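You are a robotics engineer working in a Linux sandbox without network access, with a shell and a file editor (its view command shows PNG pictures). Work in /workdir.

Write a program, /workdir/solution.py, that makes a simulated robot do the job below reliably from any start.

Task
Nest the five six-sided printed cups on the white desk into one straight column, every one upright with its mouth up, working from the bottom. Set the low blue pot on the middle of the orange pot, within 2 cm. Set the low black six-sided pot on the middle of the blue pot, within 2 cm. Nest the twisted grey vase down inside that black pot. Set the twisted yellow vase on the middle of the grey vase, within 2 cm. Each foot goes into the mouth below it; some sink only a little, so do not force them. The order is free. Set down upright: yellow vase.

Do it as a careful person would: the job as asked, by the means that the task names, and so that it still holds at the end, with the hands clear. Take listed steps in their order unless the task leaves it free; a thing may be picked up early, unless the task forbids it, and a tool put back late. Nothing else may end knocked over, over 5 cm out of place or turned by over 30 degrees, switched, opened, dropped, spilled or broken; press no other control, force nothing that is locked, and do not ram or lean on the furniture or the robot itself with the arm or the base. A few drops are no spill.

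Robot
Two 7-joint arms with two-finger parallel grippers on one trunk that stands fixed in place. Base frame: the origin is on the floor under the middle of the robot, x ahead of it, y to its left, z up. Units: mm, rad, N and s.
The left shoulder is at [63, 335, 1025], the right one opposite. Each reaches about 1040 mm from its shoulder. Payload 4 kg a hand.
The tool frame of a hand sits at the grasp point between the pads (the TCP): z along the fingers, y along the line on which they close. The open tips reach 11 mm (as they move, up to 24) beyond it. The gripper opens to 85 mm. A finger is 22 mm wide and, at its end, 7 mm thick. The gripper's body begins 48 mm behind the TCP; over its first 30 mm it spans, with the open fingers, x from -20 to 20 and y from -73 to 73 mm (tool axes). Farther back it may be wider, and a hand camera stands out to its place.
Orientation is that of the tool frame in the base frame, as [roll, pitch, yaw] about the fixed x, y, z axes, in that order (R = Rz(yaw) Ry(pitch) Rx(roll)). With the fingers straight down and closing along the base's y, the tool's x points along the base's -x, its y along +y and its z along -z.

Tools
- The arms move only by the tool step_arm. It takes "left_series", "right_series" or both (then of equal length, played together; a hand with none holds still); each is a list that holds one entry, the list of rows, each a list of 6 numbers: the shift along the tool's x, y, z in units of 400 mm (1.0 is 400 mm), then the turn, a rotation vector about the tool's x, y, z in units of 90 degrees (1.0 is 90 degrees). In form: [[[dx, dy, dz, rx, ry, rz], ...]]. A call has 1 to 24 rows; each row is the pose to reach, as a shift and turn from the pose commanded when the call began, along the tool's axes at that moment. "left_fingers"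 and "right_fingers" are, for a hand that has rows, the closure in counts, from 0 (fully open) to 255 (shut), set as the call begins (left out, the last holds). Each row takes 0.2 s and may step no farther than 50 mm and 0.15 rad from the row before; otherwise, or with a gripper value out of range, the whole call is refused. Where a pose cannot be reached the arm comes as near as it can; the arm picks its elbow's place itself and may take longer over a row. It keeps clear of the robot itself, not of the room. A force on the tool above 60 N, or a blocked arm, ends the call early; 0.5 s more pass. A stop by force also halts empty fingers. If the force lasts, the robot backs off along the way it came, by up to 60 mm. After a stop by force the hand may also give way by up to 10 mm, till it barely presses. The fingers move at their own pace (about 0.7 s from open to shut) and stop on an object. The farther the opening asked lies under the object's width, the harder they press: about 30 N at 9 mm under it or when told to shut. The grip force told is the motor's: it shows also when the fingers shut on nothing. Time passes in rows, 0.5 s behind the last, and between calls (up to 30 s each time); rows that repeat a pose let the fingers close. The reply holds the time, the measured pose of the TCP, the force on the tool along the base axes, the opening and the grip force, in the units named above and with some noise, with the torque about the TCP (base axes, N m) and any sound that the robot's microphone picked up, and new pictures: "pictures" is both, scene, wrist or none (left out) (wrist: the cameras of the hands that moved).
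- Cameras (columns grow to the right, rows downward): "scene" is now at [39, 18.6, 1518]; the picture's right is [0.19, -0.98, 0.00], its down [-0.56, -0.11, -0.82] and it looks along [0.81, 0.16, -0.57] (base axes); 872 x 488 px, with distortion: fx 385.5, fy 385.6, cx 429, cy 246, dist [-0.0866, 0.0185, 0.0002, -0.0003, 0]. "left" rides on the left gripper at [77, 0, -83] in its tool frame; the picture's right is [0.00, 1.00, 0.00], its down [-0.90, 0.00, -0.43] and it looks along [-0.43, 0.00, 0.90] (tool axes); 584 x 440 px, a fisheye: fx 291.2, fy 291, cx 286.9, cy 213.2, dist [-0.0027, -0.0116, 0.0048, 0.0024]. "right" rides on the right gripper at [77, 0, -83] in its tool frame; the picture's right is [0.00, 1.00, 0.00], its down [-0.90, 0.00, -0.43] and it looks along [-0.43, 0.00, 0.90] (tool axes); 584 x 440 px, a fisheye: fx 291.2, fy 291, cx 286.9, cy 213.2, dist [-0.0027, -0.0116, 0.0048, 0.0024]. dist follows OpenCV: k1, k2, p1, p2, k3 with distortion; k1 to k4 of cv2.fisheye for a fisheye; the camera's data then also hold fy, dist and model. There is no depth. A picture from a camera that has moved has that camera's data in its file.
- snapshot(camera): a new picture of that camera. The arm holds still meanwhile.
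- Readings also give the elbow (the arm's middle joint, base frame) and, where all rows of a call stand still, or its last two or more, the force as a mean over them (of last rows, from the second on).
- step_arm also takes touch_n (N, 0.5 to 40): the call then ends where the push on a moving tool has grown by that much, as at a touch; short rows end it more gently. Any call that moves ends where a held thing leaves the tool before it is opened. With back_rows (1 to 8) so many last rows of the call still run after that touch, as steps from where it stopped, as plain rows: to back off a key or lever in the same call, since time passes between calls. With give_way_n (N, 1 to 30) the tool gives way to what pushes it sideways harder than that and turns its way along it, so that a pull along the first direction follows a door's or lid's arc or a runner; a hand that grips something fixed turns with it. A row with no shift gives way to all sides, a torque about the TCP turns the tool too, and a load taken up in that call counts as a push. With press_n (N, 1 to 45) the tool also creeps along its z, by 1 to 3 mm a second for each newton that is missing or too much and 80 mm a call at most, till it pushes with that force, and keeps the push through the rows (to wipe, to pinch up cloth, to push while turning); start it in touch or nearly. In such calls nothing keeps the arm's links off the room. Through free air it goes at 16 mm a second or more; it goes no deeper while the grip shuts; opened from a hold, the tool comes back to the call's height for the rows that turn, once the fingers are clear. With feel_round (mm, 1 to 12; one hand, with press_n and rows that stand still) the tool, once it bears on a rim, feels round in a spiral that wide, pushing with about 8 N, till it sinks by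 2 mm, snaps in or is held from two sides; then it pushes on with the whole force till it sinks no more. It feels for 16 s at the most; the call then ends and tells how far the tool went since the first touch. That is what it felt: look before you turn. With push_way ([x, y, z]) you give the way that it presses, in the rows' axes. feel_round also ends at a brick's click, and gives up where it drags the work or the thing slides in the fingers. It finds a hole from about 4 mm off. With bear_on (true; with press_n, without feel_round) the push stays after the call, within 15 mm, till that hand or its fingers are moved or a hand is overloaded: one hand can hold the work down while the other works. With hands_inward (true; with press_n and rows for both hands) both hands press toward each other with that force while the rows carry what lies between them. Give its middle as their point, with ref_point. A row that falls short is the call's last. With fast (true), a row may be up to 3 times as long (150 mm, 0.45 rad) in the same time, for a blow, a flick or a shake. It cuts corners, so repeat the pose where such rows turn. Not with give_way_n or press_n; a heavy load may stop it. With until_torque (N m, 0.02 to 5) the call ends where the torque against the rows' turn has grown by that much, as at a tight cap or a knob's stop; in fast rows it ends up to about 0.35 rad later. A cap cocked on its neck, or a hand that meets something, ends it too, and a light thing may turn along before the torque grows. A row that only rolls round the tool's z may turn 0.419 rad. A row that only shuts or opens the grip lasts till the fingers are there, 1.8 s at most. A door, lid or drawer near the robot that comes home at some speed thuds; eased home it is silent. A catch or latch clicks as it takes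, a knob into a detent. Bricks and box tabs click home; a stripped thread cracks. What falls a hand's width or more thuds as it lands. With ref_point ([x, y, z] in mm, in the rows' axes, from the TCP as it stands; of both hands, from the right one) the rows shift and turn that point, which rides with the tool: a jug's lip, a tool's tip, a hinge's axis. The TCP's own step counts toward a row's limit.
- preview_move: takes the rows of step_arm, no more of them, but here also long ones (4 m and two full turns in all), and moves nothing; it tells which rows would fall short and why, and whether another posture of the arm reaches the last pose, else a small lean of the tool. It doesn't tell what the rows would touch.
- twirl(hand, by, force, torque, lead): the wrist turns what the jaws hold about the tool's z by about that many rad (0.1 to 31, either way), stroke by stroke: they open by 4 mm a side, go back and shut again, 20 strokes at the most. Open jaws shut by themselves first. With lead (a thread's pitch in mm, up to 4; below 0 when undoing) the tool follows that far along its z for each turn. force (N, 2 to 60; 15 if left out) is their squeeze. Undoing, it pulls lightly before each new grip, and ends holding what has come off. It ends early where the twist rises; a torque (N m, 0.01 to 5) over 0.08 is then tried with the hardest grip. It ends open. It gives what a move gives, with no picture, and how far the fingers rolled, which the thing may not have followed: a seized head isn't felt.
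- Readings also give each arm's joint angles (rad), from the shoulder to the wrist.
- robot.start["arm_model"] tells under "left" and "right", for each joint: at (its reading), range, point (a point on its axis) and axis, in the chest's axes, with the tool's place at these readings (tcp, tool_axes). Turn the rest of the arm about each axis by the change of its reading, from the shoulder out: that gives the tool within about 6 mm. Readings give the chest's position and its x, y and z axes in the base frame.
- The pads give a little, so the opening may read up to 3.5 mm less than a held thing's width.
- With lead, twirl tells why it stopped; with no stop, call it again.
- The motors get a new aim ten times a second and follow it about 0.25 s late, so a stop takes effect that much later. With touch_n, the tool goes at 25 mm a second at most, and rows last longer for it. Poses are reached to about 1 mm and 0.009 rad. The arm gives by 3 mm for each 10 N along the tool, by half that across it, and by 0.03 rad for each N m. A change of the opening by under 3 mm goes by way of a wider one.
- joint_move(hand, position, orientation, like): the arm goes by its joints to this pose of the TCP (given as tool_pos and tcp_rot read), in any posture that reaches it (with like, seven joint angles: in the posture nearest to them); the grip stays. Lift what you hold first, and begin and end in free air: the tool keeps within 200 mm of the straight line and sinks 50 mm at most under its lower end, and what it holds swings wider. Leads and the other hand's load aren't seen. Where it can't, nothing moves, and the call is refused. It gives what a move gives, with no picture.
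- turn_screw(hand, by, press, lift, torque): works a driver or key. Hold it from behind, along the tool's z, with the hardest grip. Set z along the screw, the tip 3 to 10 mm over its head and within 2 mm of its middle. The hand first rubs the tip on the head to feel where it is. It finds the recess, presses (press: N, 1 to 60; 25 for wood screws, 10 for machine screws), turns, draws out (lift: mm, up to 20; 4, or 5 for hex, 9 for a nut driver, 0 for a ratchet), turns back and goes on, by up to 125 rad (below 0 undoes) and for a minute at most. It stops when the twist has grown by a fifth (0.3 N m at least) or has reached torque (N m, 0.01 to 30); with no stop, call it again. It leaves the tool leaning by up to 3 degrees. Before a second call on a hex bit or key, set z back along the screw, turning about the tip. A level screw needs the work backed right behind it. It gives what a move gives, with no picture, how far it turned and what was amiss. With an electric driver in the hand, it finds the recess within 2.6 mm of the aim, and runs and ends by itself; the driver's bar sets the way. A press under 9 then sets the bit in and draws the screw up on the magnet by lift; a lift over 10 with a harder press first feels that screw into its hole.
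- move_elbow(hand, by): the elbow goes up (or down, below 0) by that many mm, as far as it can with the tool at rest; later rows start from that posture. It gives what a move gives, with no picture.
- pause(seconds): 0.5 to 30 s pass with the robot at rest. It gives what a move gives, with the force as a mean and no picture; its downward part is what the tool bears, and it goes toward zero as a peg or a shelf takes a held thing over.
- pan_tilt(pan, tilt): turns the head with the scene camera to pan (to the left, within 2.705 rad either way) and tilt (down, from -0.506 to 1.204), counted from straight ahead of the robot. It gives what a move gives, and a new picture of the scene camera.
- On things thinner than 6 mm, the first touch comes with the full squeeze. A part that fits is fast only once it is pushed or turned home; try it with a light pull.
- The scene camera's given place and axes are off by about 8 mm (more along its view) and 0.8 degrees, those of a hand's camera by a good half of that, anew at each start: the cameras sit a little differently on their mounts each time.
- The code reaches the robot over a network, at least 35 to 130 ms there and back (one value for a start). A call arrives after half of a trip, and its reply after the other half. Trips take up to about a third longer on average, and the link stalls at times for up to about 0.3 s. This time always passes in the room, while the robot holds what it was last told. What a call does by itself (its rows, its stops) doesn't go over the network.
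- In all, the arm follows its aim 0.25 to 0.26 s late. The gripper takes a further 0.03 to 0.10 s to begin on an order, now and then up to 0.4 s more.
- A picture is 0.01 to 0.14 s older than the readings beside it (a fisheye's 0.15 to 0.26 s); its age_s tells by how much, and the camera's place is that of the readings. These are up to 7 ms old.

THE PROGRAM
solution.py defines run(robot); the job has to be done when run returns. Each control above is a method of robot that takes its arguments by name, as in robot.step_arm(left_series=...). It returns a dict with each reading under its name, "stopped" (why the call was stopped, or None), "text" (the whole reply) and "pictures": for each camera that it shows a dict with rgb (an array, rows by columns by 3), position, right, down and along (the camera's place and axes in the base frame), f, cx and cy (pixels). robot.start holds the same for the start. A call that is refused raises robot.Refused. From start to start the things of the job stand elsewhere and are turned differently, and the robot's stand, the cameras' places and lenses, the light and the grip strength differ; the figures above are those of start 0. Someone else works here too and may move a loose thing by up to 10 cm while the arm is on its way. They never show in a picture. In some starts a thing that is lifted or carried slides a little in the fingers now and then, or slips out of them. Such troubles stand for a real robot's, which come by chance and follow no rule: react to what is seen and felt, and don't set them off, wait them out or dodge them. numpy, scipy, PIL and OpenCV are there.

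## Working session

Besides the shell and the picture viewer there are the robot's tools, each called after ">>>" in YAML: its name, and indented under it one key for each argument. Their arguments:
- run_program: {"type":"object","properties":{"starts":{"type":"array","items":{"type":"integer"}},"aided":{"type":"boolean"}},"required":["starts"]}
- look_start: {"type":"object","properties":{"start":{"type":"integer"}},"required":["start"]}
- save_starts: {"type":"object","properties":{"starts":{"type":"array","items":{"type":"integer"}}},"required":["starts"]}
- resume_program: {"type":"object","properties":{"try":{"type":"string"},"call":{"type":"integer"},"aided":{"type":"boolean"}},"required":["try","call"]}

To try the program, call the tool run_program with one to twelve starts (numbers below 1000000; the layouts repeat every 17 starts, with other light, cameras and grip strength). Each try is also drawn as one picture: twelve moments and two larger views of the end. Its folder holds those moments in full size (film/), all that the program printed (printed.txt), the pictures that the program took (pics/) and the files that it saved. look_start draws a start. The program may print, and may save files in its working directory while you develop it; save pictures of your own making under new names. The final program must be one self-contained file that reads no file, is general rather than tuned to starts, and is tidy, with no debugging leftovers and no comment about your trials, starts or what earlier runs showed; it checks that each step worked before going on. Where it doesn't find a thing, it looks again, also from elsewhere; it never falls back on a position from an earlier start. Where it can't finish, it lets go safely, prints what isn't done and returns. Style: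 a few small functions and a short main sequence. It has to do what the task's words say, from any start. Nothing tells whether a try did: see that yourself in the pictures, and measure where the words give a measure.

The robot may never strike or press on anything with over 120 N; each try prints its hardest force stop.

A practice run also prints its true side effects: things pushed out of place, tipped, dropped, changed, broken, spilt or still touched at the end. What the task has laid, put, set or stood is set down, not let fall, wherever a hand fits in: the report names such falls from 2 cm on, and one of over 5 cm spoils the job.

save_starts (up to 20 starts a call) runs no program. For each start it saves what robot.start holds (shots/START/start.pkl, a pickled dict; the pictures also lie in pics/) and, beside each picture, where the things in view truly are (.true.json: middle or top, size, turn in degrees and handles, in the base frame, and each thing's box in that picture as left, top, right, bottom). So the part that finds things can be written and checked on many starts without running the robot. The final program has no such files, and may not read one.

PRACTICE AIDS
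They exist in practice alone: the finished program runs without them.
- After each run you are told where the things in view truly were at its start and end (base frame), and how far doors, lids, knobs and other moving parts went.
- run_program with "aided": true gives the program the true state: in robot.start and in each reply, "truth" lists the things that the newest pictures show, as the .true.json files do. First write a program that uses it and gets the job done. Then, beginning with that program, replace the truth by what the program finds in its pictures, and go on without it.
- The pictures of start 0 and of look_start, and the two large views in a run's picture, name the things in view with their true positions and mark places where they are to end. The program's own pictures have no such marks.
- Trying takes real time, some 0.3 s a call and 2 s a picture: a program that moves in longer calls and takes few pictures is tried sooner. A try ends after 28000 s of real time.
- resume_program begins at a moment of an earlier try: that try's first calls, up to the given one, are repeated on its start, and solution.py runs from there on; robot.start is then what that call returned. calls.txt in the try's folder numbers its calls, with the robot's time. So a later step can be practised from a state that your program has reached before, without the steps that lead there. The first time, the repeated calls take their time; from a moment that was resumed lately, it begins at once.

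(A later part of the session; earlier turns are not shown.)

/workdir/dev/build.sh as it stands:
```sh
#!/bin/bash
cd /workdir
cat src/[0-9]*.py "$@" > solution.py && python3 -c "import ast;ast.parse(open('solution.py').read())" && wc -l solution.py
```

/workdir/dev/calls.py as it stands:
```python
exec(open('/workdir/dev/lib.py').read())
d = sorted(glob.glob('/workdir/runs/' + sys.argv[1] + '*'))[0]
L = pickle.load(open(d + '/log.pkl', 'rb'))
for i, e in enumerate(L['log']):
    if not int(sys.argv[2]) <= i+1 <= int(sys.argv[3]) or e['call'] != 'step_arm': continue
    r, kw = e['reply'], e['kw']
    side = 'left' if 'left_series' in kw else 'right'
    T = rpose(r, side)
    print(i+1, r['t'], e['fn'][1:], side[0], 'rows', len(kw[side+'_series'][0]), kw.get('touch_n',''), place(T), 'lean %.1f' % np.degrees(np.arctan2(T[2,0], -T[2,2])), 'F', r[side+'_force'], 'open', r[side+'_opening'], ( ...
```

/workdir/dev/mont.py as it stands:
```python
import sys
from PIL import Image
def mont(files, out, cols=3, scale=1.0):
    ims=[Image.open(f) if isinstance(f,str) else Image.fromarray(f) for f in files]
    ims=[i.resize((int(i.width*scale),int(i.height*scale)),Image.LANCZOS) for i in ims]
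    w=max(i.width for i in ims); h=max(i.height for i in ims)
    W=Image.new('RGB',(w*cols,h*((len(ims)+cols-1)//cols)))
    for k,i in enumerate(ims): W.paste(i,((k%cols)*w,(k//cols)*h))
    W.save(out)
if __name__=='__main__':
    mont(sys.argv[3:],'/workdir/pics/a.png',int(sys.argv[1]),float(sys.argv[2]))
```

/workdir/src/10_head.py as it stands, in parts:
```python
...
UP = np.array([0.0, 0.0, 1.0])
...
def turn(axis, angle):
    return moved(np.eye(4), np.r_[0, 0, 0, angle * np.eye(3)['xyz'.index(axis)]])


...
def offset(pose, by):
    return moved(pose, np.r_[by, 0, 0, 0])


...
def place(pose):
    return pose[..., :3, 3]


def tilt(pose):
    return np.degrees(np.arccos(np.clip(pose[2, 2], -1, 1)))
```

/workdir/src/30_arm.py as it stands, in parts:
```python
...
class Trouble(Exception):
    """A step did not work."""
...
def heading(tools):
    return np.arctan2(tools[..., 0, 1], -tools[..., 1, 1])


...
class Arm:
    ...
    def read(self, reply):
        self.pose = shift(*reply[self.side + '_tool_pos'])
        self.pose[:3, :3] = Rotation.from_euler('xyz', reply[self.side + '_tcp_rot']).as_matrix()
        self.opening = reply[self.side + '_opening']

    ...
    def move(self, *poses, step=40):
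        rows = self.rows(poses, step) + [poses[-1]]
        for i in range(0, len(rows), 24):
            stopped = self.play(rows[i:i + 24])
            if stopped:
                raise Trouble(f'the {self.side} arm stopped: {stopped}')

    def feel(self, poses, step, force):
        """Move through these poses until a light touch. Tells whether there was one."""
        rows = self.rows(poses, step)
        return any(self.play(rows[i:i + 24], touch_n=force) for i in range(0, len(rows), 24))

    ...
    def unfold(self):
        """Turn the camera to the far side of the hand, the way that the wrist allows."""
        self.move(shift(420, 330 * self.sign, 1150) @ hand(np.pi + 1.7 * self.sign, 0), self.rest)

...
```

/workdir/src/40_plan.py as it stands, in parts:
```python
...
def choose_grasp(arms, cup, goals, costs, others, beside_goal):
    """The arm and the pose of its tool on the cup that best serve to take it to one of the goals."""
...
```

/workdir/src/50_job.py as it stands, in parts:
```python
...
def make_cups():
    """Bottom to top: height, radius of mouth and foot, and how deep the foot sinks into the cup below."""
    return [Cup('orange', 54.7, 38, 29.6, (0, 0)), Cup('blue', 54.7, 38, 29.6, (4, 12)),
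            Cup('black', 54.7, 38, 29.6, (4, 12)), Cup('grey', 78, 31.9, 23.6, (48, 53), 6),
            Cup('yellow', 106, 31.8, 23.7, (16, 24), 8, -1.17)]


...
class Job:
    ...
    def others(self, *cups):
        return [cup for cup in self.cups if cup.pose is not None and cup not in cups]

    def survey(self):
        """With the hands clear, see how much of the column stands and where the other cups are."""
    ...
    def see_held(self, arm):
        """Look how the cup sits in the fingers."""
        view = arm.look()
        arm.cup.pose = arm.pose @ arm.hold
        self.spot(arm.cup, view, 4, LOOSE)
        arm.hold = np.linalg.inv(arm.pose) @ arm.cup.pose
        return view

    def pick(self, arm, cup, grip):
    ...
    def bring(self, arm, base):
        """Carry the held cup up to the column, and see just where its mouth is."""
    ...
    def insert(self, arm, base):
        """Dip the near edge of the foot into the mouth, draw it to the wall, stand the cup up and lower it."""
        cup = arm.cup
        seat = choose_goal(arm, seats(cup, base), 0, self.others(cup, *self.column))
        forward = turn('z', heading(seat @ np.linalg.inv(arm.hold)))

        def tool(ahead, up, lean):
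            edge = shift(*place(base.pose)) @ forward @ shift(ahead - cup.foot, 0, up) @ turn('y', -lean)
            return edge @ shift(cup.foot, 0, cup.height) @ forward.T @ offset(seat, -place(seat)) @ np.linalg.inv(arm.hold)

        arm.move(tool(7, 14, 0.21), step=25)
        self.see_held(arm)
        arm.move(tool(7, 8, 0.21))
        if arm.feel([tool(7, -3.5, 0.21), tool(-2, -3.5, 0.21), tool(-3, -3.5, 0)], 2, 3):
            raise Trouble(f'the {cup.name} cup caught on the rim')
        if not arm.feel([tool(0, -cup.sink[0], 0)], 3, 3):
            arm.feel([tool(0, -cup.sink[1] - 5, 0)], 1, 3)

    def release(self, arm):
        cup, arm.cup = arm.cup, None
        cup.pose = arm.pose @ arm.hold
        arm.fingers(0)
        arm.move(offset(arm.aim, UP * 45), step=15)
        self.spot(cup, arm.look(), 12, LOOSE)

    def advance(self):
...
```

View /workdir/pics/a.png

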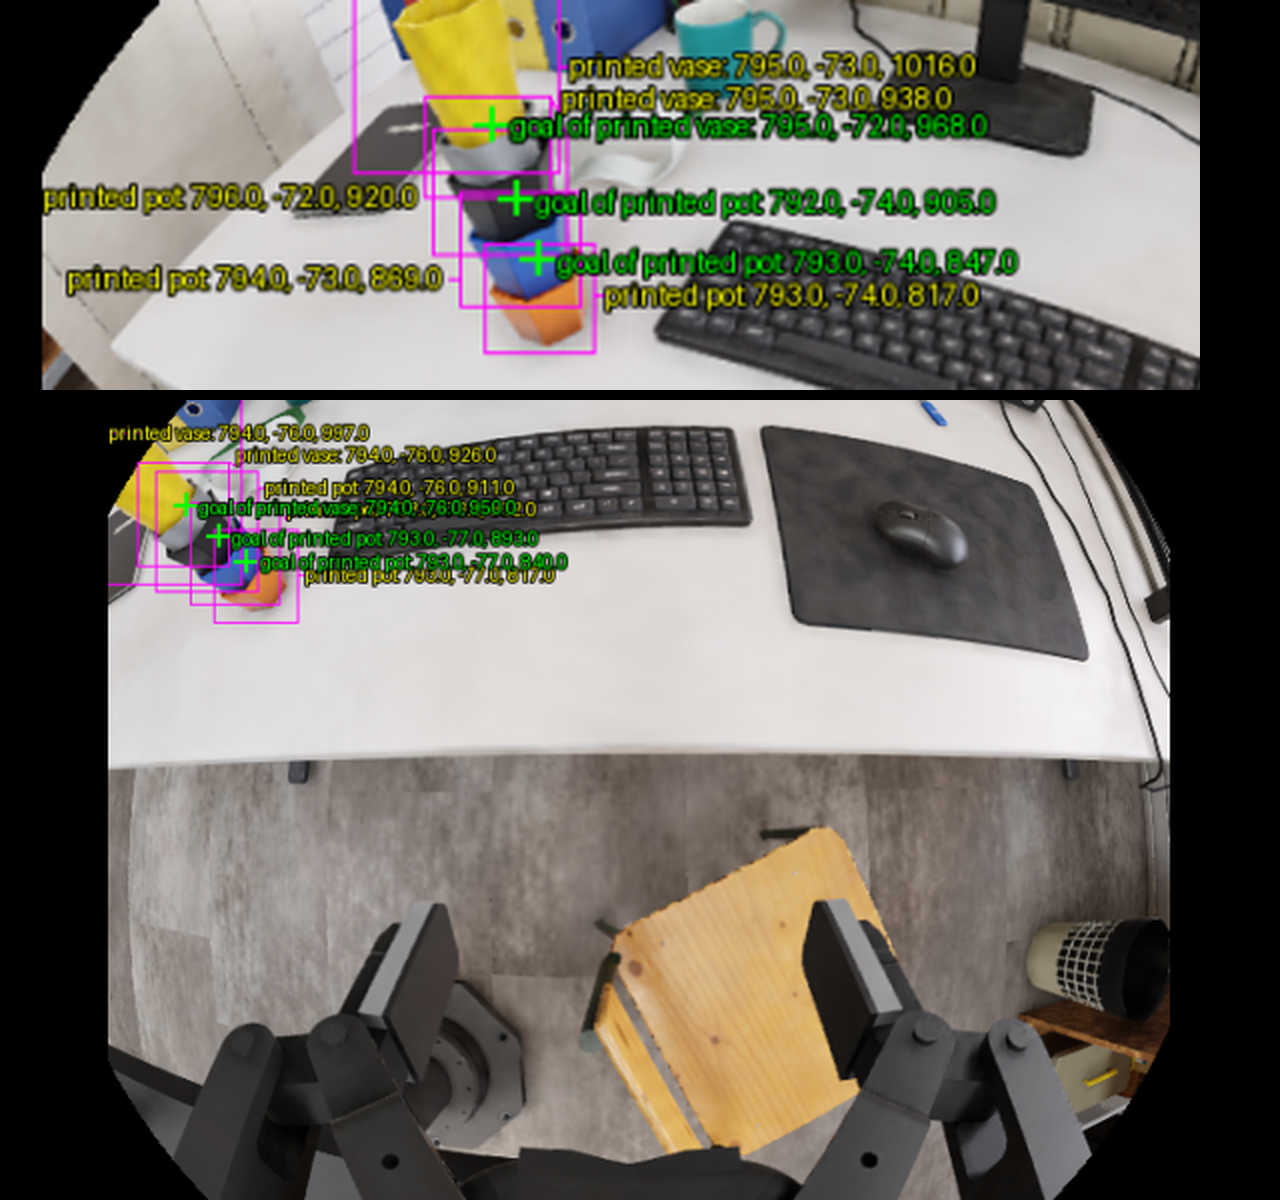

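```bash
cd /workdir && grep -A1 "_after" runs/004_start0/printed.txt | grep "^\[" | cut -c1-330; grep "_down" runs/004_start0/printed.txt | sed 's/stop .* open/open/' | cut -c1-200; echo; grep -A1 "_after" runs/003_start0/printed.txt | grep "^\[" | cut -c1-330;  grep -A1 "_after" runs/004_start3/printed.txt | grep "^\[" | cut -c1-330; grep -n "touch_n" dev/a2.py
```

```text
[791.0, -77.0, 868.0] y32.0 t17 [829.0, 906.0] | [794.0, -74.0, 817.0] y-33.0 t0 [790.0, 845.0] | [674.0, -270.0, 817.0] y1.0 t0 [790.0, 845.0] | [735.0, 294.0, 829.0] y18.0 t0 [790.0, 868.0] | [783.0, 83.0, 843.0] y21.0 t0 [790.0, 896.0]
[794.0, -75.0, 865.0] y38.0 t1 [836.0, 893.0] | [794.0, -75.0, 817.0] y-33.0 t0 [790.0, 845.0] | [793.0, -76.0, 916.0] y32.0 t5 [885.0, 946.0] | [735.0, 294.0, 829.0] y18.0 t0 [790.0, 868.0] | [783.0, 83.0, 843.0] y21.0 t0 [790.0, 896.0]
[794.0, -76.0, 862.0] y44.0 t1 [833.0, 891.0] | [793.0, -77.0, 817.0] y-31.0 t0 [790.0, 845.0] | [794.0, -76.0, 911.0] y36.0 t0 [884.0, 939.0] | [794.0, -76.0, 926.0] y-8.0 t0 [887.0, 965.0] | [783.0, 83.0, 843.0] y21.0 t0 [790.0, 896.0]
[793.0, -76.0, 862.0] y45.0 t1 [833.0, 890.0] | [793.0, -77.0, 817.0] y-30.0 t0 [790.0, 845.0] | [794.0, -76.0, 911.0] y37.0 t1 [883.0, 939.0] | [794.0, -76.0, 926.0] y-6.0 t1 [886.0, 966.0] | [794.0, -76.0, 997.0] y9.0 t0 [944.0, 1050.0]
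blue_down right t 31.1 at [795.2 -73.3 899.8] err [ 0.4  0.6 70.8] open 75.6 29.9 F [1.2, -0.2, 0.7] q [ 0.17  1.01 -0.42  0.86  0.4   0.9  -0.09]
black_down right t 53.8 at [791.2 -76.8 943.5] err [ 0.1 -0.2 62.2] open 75.6 29.1 F [0.2, -0.4, 0.5] q [ 0.13  0.98 -0.5   0.8   0.42  1.01  0.  ]
grey_down left t 83.4 at [793.6 -76.  961.7] err [ 1.2 -0.3 12. ] open 62.8 29.6 F [-0.2, -1.4, 0.4] q [ 0.61  0.89  0.24  1.06 -0.43  0.45  0.3 ]
yellow_down right t 114.2 at [ 793.5  -76.2 1048.2] err [-0.4  0.5 50.2] open 62.3 29.6 F [-0.9, 0.0, -0.7] q [ 0.13  0.8  -0.52  0.9   0.5   0.92 -0.24]

[{'name': 'printed pot', 'centre': [794.0, -72.0, 867.0], 'size': [76.0, 76.0, 55.0], 'yaw': 19.0, 'tilt': 16, 'foot_top_z': [827.0, 907.0]}, {'name': 'printed pot', 'centre': [794.0, -74.0, 817.0], 'size': [76.0, 76.0, 55.0], 'yaw': -33.0, 'tilt': 0, 'foot_top_z': [790.0, 845.0]}, {'name': 'printed pot', 'centre': [674.0, -270.
[]
[586.0, 5.0, 869.0] y-104.0 t1 [841.0, 897.0] | [586.0, 5.0, 817.0] y19.0 t0 [790.0, 845.0] | [682.0, -278.0, 817.0] y144.0 t0 [790.0, 845.0] | [616.0, 213.0, 829.0] y32.0 t0 [790.0, 868.0] | [714.0, 59.0, 843.0] y-102.0 t0 [790.0, 896.0]
64:        r = a.go(a.p - UP * 80, R1, step=4, touch_n=2.5, tag=n + '_down', pictures='wrist'); print(short(r))
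```

```bash
cd /workdir && python3 - <<'EOF'
p='/workdir/src/50_job.py'; s=open(p).read()
a=s.index("        arm.move(tool(7, 14, 0.21), step=25)"); b=s.index("    def release(")
s=s[:a]+'''        arm.move(tool(7, 14, 0.21), step=25)
        self.see_held(arm)
        arm.feel([tool(7, 6, 0.21), tool(7, -3.5, 0.21), tool(-2.5, -3.5, 0.21), tool(-3.5, -2.2, 0), tool(0, -2.2, 0)], 2.5, 5)
        if tilt(arm.pose @ arm.hold) > 4:
            raise Trouble(f'the {cup.name} cup caught on the rim')
        if cup.sink[0] < 5 or not arm.feel([tool(0, 2 - cup.sink[0], 0)], 3, 4):
            arm.feel([tool(0, -cup.sink[1] - 4, 0)], 1, 4)

'''+s[b:]
s=s.replace("(4, 12)","(2, 11)").replace("(48, 53)","(47, 53)").replace("(16, 24)","(12, 23)")
open(p,'w').write(s)
EOF
cat > dev/x1.py <<'EOF'

_seats = seats
YAW = [0]
def seats(cup, base):
    return _seats(cup, base) @ turn('z', np.radians(YAW[0]))
def run(robot):
    job = Job(robot)
    for arm in job.arms: arm.unfold()
    job.survey()
    job.advance(); job.survey()
    cup, base = job.cups[2], job.cups[1]
    arm, grip = choose_grasp(job.arms, cup, seats(cup, base), 0, job.others(cup), job.others(cup, *job.column))
    job.pick(arm, cup, grip)
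    for yaw, dx, dy in [(0,0,0),(7.5,0,0),(15,0,0),(22.5,0,0),(30,0,0),(0,0,2),(0,0,-2),(0,3,0),(0,-3,0),(0,0,3),(0,0,-3),(0,-5,0),(0,5,0),(0,0,4.5),(0,0,-4.5)]:
        YAW[0] = yaw
        job.bring(arm, base)
        true = base.pose
        h = heading(arm.pose)
        base.pose = offset(true, [dx*np.cos(h)-dy*np.sin(h), dx*np.sin(h)+dy*np.cos(h), 0])
        try: job.insert(arm, base); msg = ''
        except Trouble as t: msg = str(t)
        P = arm.pose @ arm.hold
        v = job.see_held(arm)
        print(yaw, dx, dy, 'base', place(true).round(1), 'sunk %.1f' % (true[2,3] - P[2,3] + cup.height), 'tilt %.1f' % tilt(cup.pose), msg, [(int(t['centre'][2]), t['tilt']) for t in PROXY.truth if 'pot' in t['name']])
        base.pose = true
        arm.move(offset(arm.aim, UP * 25), step=5)
EOF
dev/build.sh dev/x1.py dev/proxy.py
```

```text
650 solution.py
```

>>> run_program:
  starts: [0,9]
  aided: true

```text
start 0: the program crashed; ended at 61 s after 25 calls; force stops 0; side effects: none; picture: runs/009_start0/film.png
truly, at the start (base frame, mm): printed pot middle [650.0, 21.0, 817.0], turned 30.0 degrees; printed pot middle [794.0, -74.0, 817.0], turned -33.0 degrees; printed pot middle [674.0, -270.0, 817.0], turned 1.0 degrees; printed vase middle [735.0, 294.0, 829.0], turned 18.0 degrees; printed vase middle [783.0, 83.0, 843.0], turned 21.0 degrees
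truly, at the end (base frame, mm): printed pot middle [789.0, -76.0, 869.0], turned 27.0 degrees; printed pot middle [792.0, -75.0, 817.0], turned -31.0 degrees; printed pot middle [674.0, -270.0, 817.0], turned 1.0 degrees; printed vase middle [735.0, 294.0, 829.0], turned 18.0 degrees; printed vase middle [783.0, 83.0, 843.0], turned 21.0 degrees; safety goggles middle [1020.0, 20.0, 827.0], turned -70.0 degrees; keyboard middle [880.0, -380.0, 803.0], turned -87.0 degrees; mug middle [1180.0, -20.0, 837.0], turned -50.0 degrees; notebook middle [950.0, 320.0, 796.0], turned -78.0 degrees
Traceback (most recent call last):
  File "solution.py", line 649, in run
    try: _run(PROXY)
         ~~~~^^^^^^^
  File "solution.py", line 584, in run
    job.advance(); job.survey()
    ~~~~~~~~~~~^^
  File "solution.py", line 560, in advance
    raise Trouble(f'the {cup.name} cup does not sit straight in the {base.name} one')
<run_path>.Trouble: the blue cup does not sit straight in the orange one

start 9: the program crashed; ended at 49 s after 17 calls; force stops 0; side effects: g printed pot tipped; picture: runs/009_start9/film.png
truly, at the start (base frame, mm): printed pot middle [695.0, 5.0, 817.0], turned 120.0 degrees; printed pot middle [847.0, -125.0, 817.0], turned -18.0 degrees; printed pot middle [742.0, -549.0, 817.0], turned -160.0 degrees; printed vase middle [751.0, 123.0, 829.0], turned -16.0 degrees; printed vase middle [853.0, -4.0, 843.0], turned -144.0 degrees
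truly, at the end (base frame, mm): printed pot middle [817.0, -188.0, 823.0], turned 47.0 degrees; printed pot middle [847.0, -125.0, 817.0], turned -17.0 degrees; printed pot middle [742.0, -549.0, 817.0], turned -160.0 degrees; printed vase middle [751.0, 123.0, 829.0], turned -16.0 degrees; printed vase middle [853.0, -4.0, 843.0], turned -144.0 degrees; safety goggles middle [1070.0, -30.0, 827.0], turned -70.0 degrees; keyboard middle [930.0, -430.0, 803.0], turned -87.0 degrees
Traceback (most recent call last):
  File "solution.py", line 649, in run
    try: _run(PROXY)
         ~~~~^^^^^^^
  File "solution.py", line 584, in run
    job.advance(); job.survey()
    ~~~~~~~~~~~^^
  File "solution.py", line 556, in advance
    self.bring(arm, base)
    ~~~~~~~~~~^^^^^^^^^^^
  File "solution.py", line 522, in bring
    self.travel(arm, self.lookout(arm, base, seat))
    ~~~~~~~~~~~^^^^^^^^^^^^^^^^^^^^^^^^^^^^^^^^^^^^
  File "solution.py", line 467, in travel
    arm.move(*line, goal)
    ~~~~~~~~^^^^^^^^^^^^^
  File "solution.py", line 316, in move
    raise Trouble(f'the {self.side} arm stopped: {stopped}')
<run_path>.Trouble: the right arm stopped: stopped in row 11 (right hand): the held thing left the tool; the commanded pose is now the measured one
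```

```bash
cd /workdir && python3 dev/ev.py 009; python3 dev/calls.py 009_start0 17 26; python3 dev/calls.py 009_start9 12 26; python3 dev/mont.py 3 1 $(ls runs/009_start0/pics/*right.png | tail -3) runs/009_start9/film/11*
```

```text
== /workdir/runs/009_start0 25 calls
7 14.1 survey col 1 ora[791, -64, 845] blu[651, 30, 845] bla[674, -271, 845] gre[734, 290, 868] yel[783, 84, 896]
9 36.6 pick blue s0.75 d[-1.7 -9.1 -0. ] tilt0.0 err [-0.6 -0.6  0.3] tt0
11 39.0 pick blue s0.78 d[-0.4 -0.3 -0.6] tilt0.1 err [-1.  -0.8 -0.3] tt0
16 45.5 see_held blue s0.78 d[0.6 0.3 1.2] tilt0.2 err [-1.1 -0.2  0.8] tt0
18 48.4 see_held blue s0.79 d[-0. -0. -0.] tilt0.3 err [-1.5 -0.7  0.9] tt0
18 48.4 bring orange s0.69 d[  1.9 -10.    0. ] tilt0.0 err [-0.7 -0.1  0.3] tt0
20 50.9 see_held blue s0.85 d[ 0.  0. -0.] tilt11.6 err [-0.9 -0.2  0.1] tt11
22 57.8 INSERT blue right sunk 0.3 off [0.5 0.2] F[-0.2, 0.3, 0.1] touch
25 60.7 release blue s0.78 d[-9.2 -5.1 -2.5] tilt10.9 err [ 0.2 -0.5  0.7] tt9
25 60.7 trouble the blue cup does not sit straight in the orange one
== /workdir/runs/009_start9 17 calls
7 13.8 survey col 1 ora[852, -135, 845] blu[697, 1, 845] bla[761, -564, 845] gre[750, 130, 868] yel[851, -1, 896]
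9 35.9 pick blue s0.66 d[-4.3  4.1 -0. ] tilt0.0 err [-2.4 -0.2  0.3] tt0
11 38.4 pick blue s0.77 d[ 1.3 -0.7  0.7] tilt0.8 err [-1.5 -0.7  1. ] tt0
16 44.8 see_held blue s0.68 d[ 1.6 -1.   0.2] tilt1.2 err [-0.8 -1.   0.4] tt0
17 48.7 trouble the right arm stopped: stopped in row 11 (right hand): the held thing left the tool; the commanded pose is now the measured one
17 48.4 ['play', 'move'] r rows 9  [ 701.  -106.9  916.2] lean 35.3 F [0.6, -0.2, -0.7] open 75.5 
19 50.9 ['play', 'move'] r rows 5  [788.  -76.3 915.8] lean 46.5 F [-0.9, -0.2, -0.2] open 75.5 
21 55.7 ['play', '<genexpr>'] r rows 19 5 [793.3 -73.5 897.6] lean 35.4 F [-0.4, 0.3, 3.9] open 75.5 
22 57.8 ['play', '<genexpr>'] r rows 14 4 [793.4 -74.  897. ] lean 35.1 F [-0.2, 0.3, 0.1] open 75.5 stopped in row 7 (right hand): the force on the tool changed
23 59.1 ['play', 'fingers'] r rows 3  [793.3 -74.1 897. ] lean 35.0 F [0.6, 0.2, 1.1] open 85.1 
24 60.7 ['play', 'move'] r rows 5  [793.4 -74.  941.6] lean 35.1 F [-0.5, 0.2, 0.3] open 85.1 
12 39.9 ['play', 'move'] r rows 2  [692.6   3.  872.4] lean 34.8 F [0.2, -0.3, 0.4] open 85.3 
13 41.6 ['play', '<genexpr>'] r rows 6 4 [695.2   4.3 842.3] lean 34.8 F [-1.3, 0.5, 0.4] open 85.3 
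14 43.2 ['play', 'fingers'] r rows 3  [695.7   3.8 842.8] lean 34.8 F [-0.4, -0.5, 0.8] open 75.2 
15 44.8 ['play', 'move'] r rows 5  [696.    5.5 888. ] lean 34.4 F [0.3, -0.5, -0.5] open 75.2 
17 48.7 ['play', 'move'] r rows 11  [ 747.  -165.6  916.1] lean 35.0 F [0.0, 0.1, 0.1] open 0.0 stopped in row 11 (right hand): the held thing left the tool
```

View /workdir/pics/a.png

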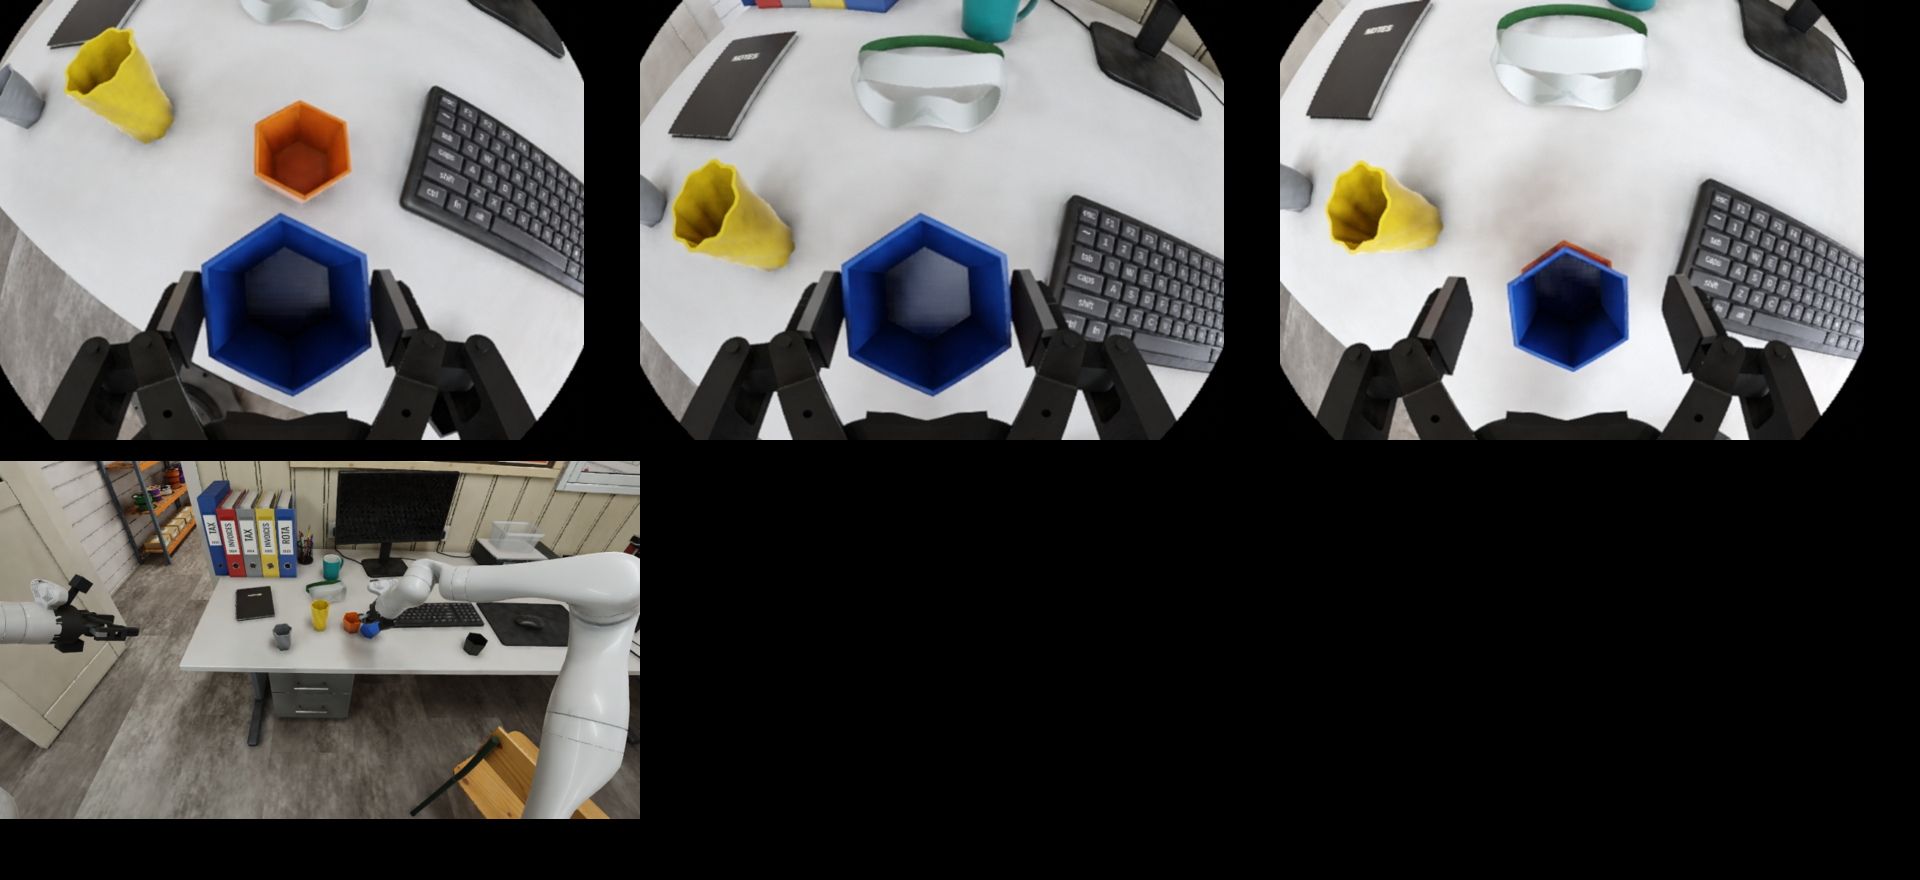

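```bash
cd /workdir && cat > dev/x1.py <<'EOF'

_seats = seats
YAW = [0]
def seats(cup, base):
    return _seats(cup, base) @ turn('z', np.radians(YAW[0]))
def run(robot):
    job = Job(robot)
    for arm in job.arms: arm.unfold()
    job.survey()
    cup, base = job.cups[1], job.cups[0]
    arm, grip = choose_grasp(job.arms, cup, seats(cup, base), 0, job.others(cup), job.others(cup, *job.column))
    job.pick(arm, cup, grip)
    for yaw, dx, dy in [(y,0,0) for y in (15,0,30,45,7.5,22.5,37.5,52.5,15,0,30,45)]:
        YAW[0] = yaw
        job.bring(arm, base)
        true = base.pose
        h = heading(arm.pose)
        base.pose = offset(true, [dx*np.cos(h)-dy*np.sin(h), dx*np.sin(h)+dy*np.cos(h), 0])
        try: job.insert(arm, base); msg = ''
        except Trouble as t: msg = str(t)
        P = arm.pose @ arm.hold
        v = job.see_held(arm)
        T = [t for t in PROXY.truth if 'pot' in t['name']]
        print(yaw, dx, dy, 'base', place(true).round(1), 'sunk %.1f' % (true[2,3] - P[2,3] + cup.height), 'tilt %.1f' % tilt(cup.pose), msg, [(int(t['centre'][2]), t['yaw']) for t in T[:2]])
        base.pose = true
        arm.move(offset(arm.aim, UP * 25), step=5)
EOF
dev/build.sh dev/x1.py dev/proxy.py
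```

```text
650 solution.py
```

>>> run_program:
  starts: [0,21]
  aided: true

```text
start 0: the program crashed; ended at 69 s after 26 calls; force stops 0; side effects: g printed pot was pushed out of place; g printed pot is still touched; picture: runs/010_start0/film.png
truly, at the start (base frame, mm): printed pot middle [650.0, 21.0, 817.0], turned 30.0 degrees; printed pot middle [794.0, -74.0, 817.0], turned -33.0 degrees; printed pot middle [674.0, -270.0, 817.0], turned 1.0 degrees; printed vase middle [735.0, 294.0, 829.0], turned 18.0 degrees; printed vase middle [783.0, 83.0, 843.0], turned 21.0 degrees
truly, at the end (base frame, mm): printed pot middle [702.0, -111.0, 889.0], turned 27.0 degrees; printed pot middle [702.0, -111.0, 844.0], turned -48.0 degrees; printed pot middle [674.0, -270.0, 817.0], turned 1.0 degrees; printed vase middle [735.0, 294.0, 829.0], turned 18.0 degrees; printed vase middle [783.0, 83.0, 843.0], turned 21.0 degrees; safety goggles middle [1020.0, 20.0, 827.0], turned -70.0 degrees; keyboard middle [880.0, -380.0, 803.0], turned -87.0 degrees
15 0 0 base [793.3 -74.8 844.7] sunk 9.6 tilt 0.3  [(862, 41.0), (817, -34.0)]
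Traceback (most recent call last):
  File "solution.py", line 649, in run
    try: _run(PROXY)
         ~~~~^^^^^^^
  File "solution.py", line 589, in run
    job.bring(arm, base)
    ~~~~~~~~~^^^^^^^^^^^
  File "solution.py", line 523, in bring
    if self.spot(base, self.see_held(arm), 120, STANDING) < 15:
       ~~~~~~~~~^^^^^^^^^^^^^^^^^^^^^^^^^^^^^^^^^^^^^^^^^
  File "solution.py", line 635, in spot
    try: return _spot(self, cup, view, *a, **k)
                ~~~~~^^^^^^^^^^^^^^^^^^^^^^^^^^
  File "solution.py", line 477, in spot
    raise Trouble(f'the {cup.name} cup is not where it was')
<run_path>.Trouble: the orange cup is not where it was

start 21: the program crashed; ended at 44 s after 11 calls; force stops 0; side effects: none; picture: runs/010_start21/film.png
truly, at the start (base frame, mm): printed pot middle [715.0, -10.0, 817.0], turned 169.0 degrees; printed pot middle [703.0, -113.0, 817.0], turned 80.0 degrees; printed pot middle [698.0, -285.0, 817.0], turned 35.0 degrees; printed vase middle [683.0, 328.0, 829.0], turned -69.0 degrees; printed vase middle [864.0, -103.0, 843.0], turned 80.0 degrees
truly, at the end (base frame, mm): printed pot middle [647.0, -9.0, 817.0], turned 170.0 degrees; printed pot middle [703.0, -113.0, 817.0], turned 80.0 degrees; printed pot middle [698.0, -285.0, 817.0], turned 35.0 degrees; printed vase middle [683.0, 328.0, 829.0], turned -69.0 degrees; printed vase middle [864.0, -103.0, 843.0], turned 80.0 degrees; safety goggles middle [1020.0, 20.0, 827.0], turned -70.0 degrees; keyboard middle [880.0, -380.0, 803.0], turned -87.0 degrees; notebook middle [950.0, 320.0, 796.0], turned -78.0 degrees
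Traceback (most recent call last):
  File "solution.py", line 649, in run
    try: _run(PROXY)
         ~~~~^^^^^^^
  File "solution.py", line 586, in run
    job.pick(arm, cup, grip)
    ~~~~~~~~^^^^^^^^^^^^^^^^
  File "solution.py", line 492, in pick
    self.spot(cup, arm.look(), reach, STANDING if height > 100 else LOOSE)
    ~~~~~~~~~^^^^^^^^^^^^^^^^^^^^^^^^^^^^^^^^^^^^^^^^^^^^^^^^^^^^^^^^^^^^^
  File "solution.py", line 635, in spot
    try: return _spot(self, cup, view, *a, **k)
                ~~~~~^^^^^^^^^^^^^^^^^^^^^^^^^^
  File "solution.py", line 477, in spot
    raise Trouble(f'the {cup.name} cup is not where it was')
<run_path>.Trouble: the blue cup is not where it was
```

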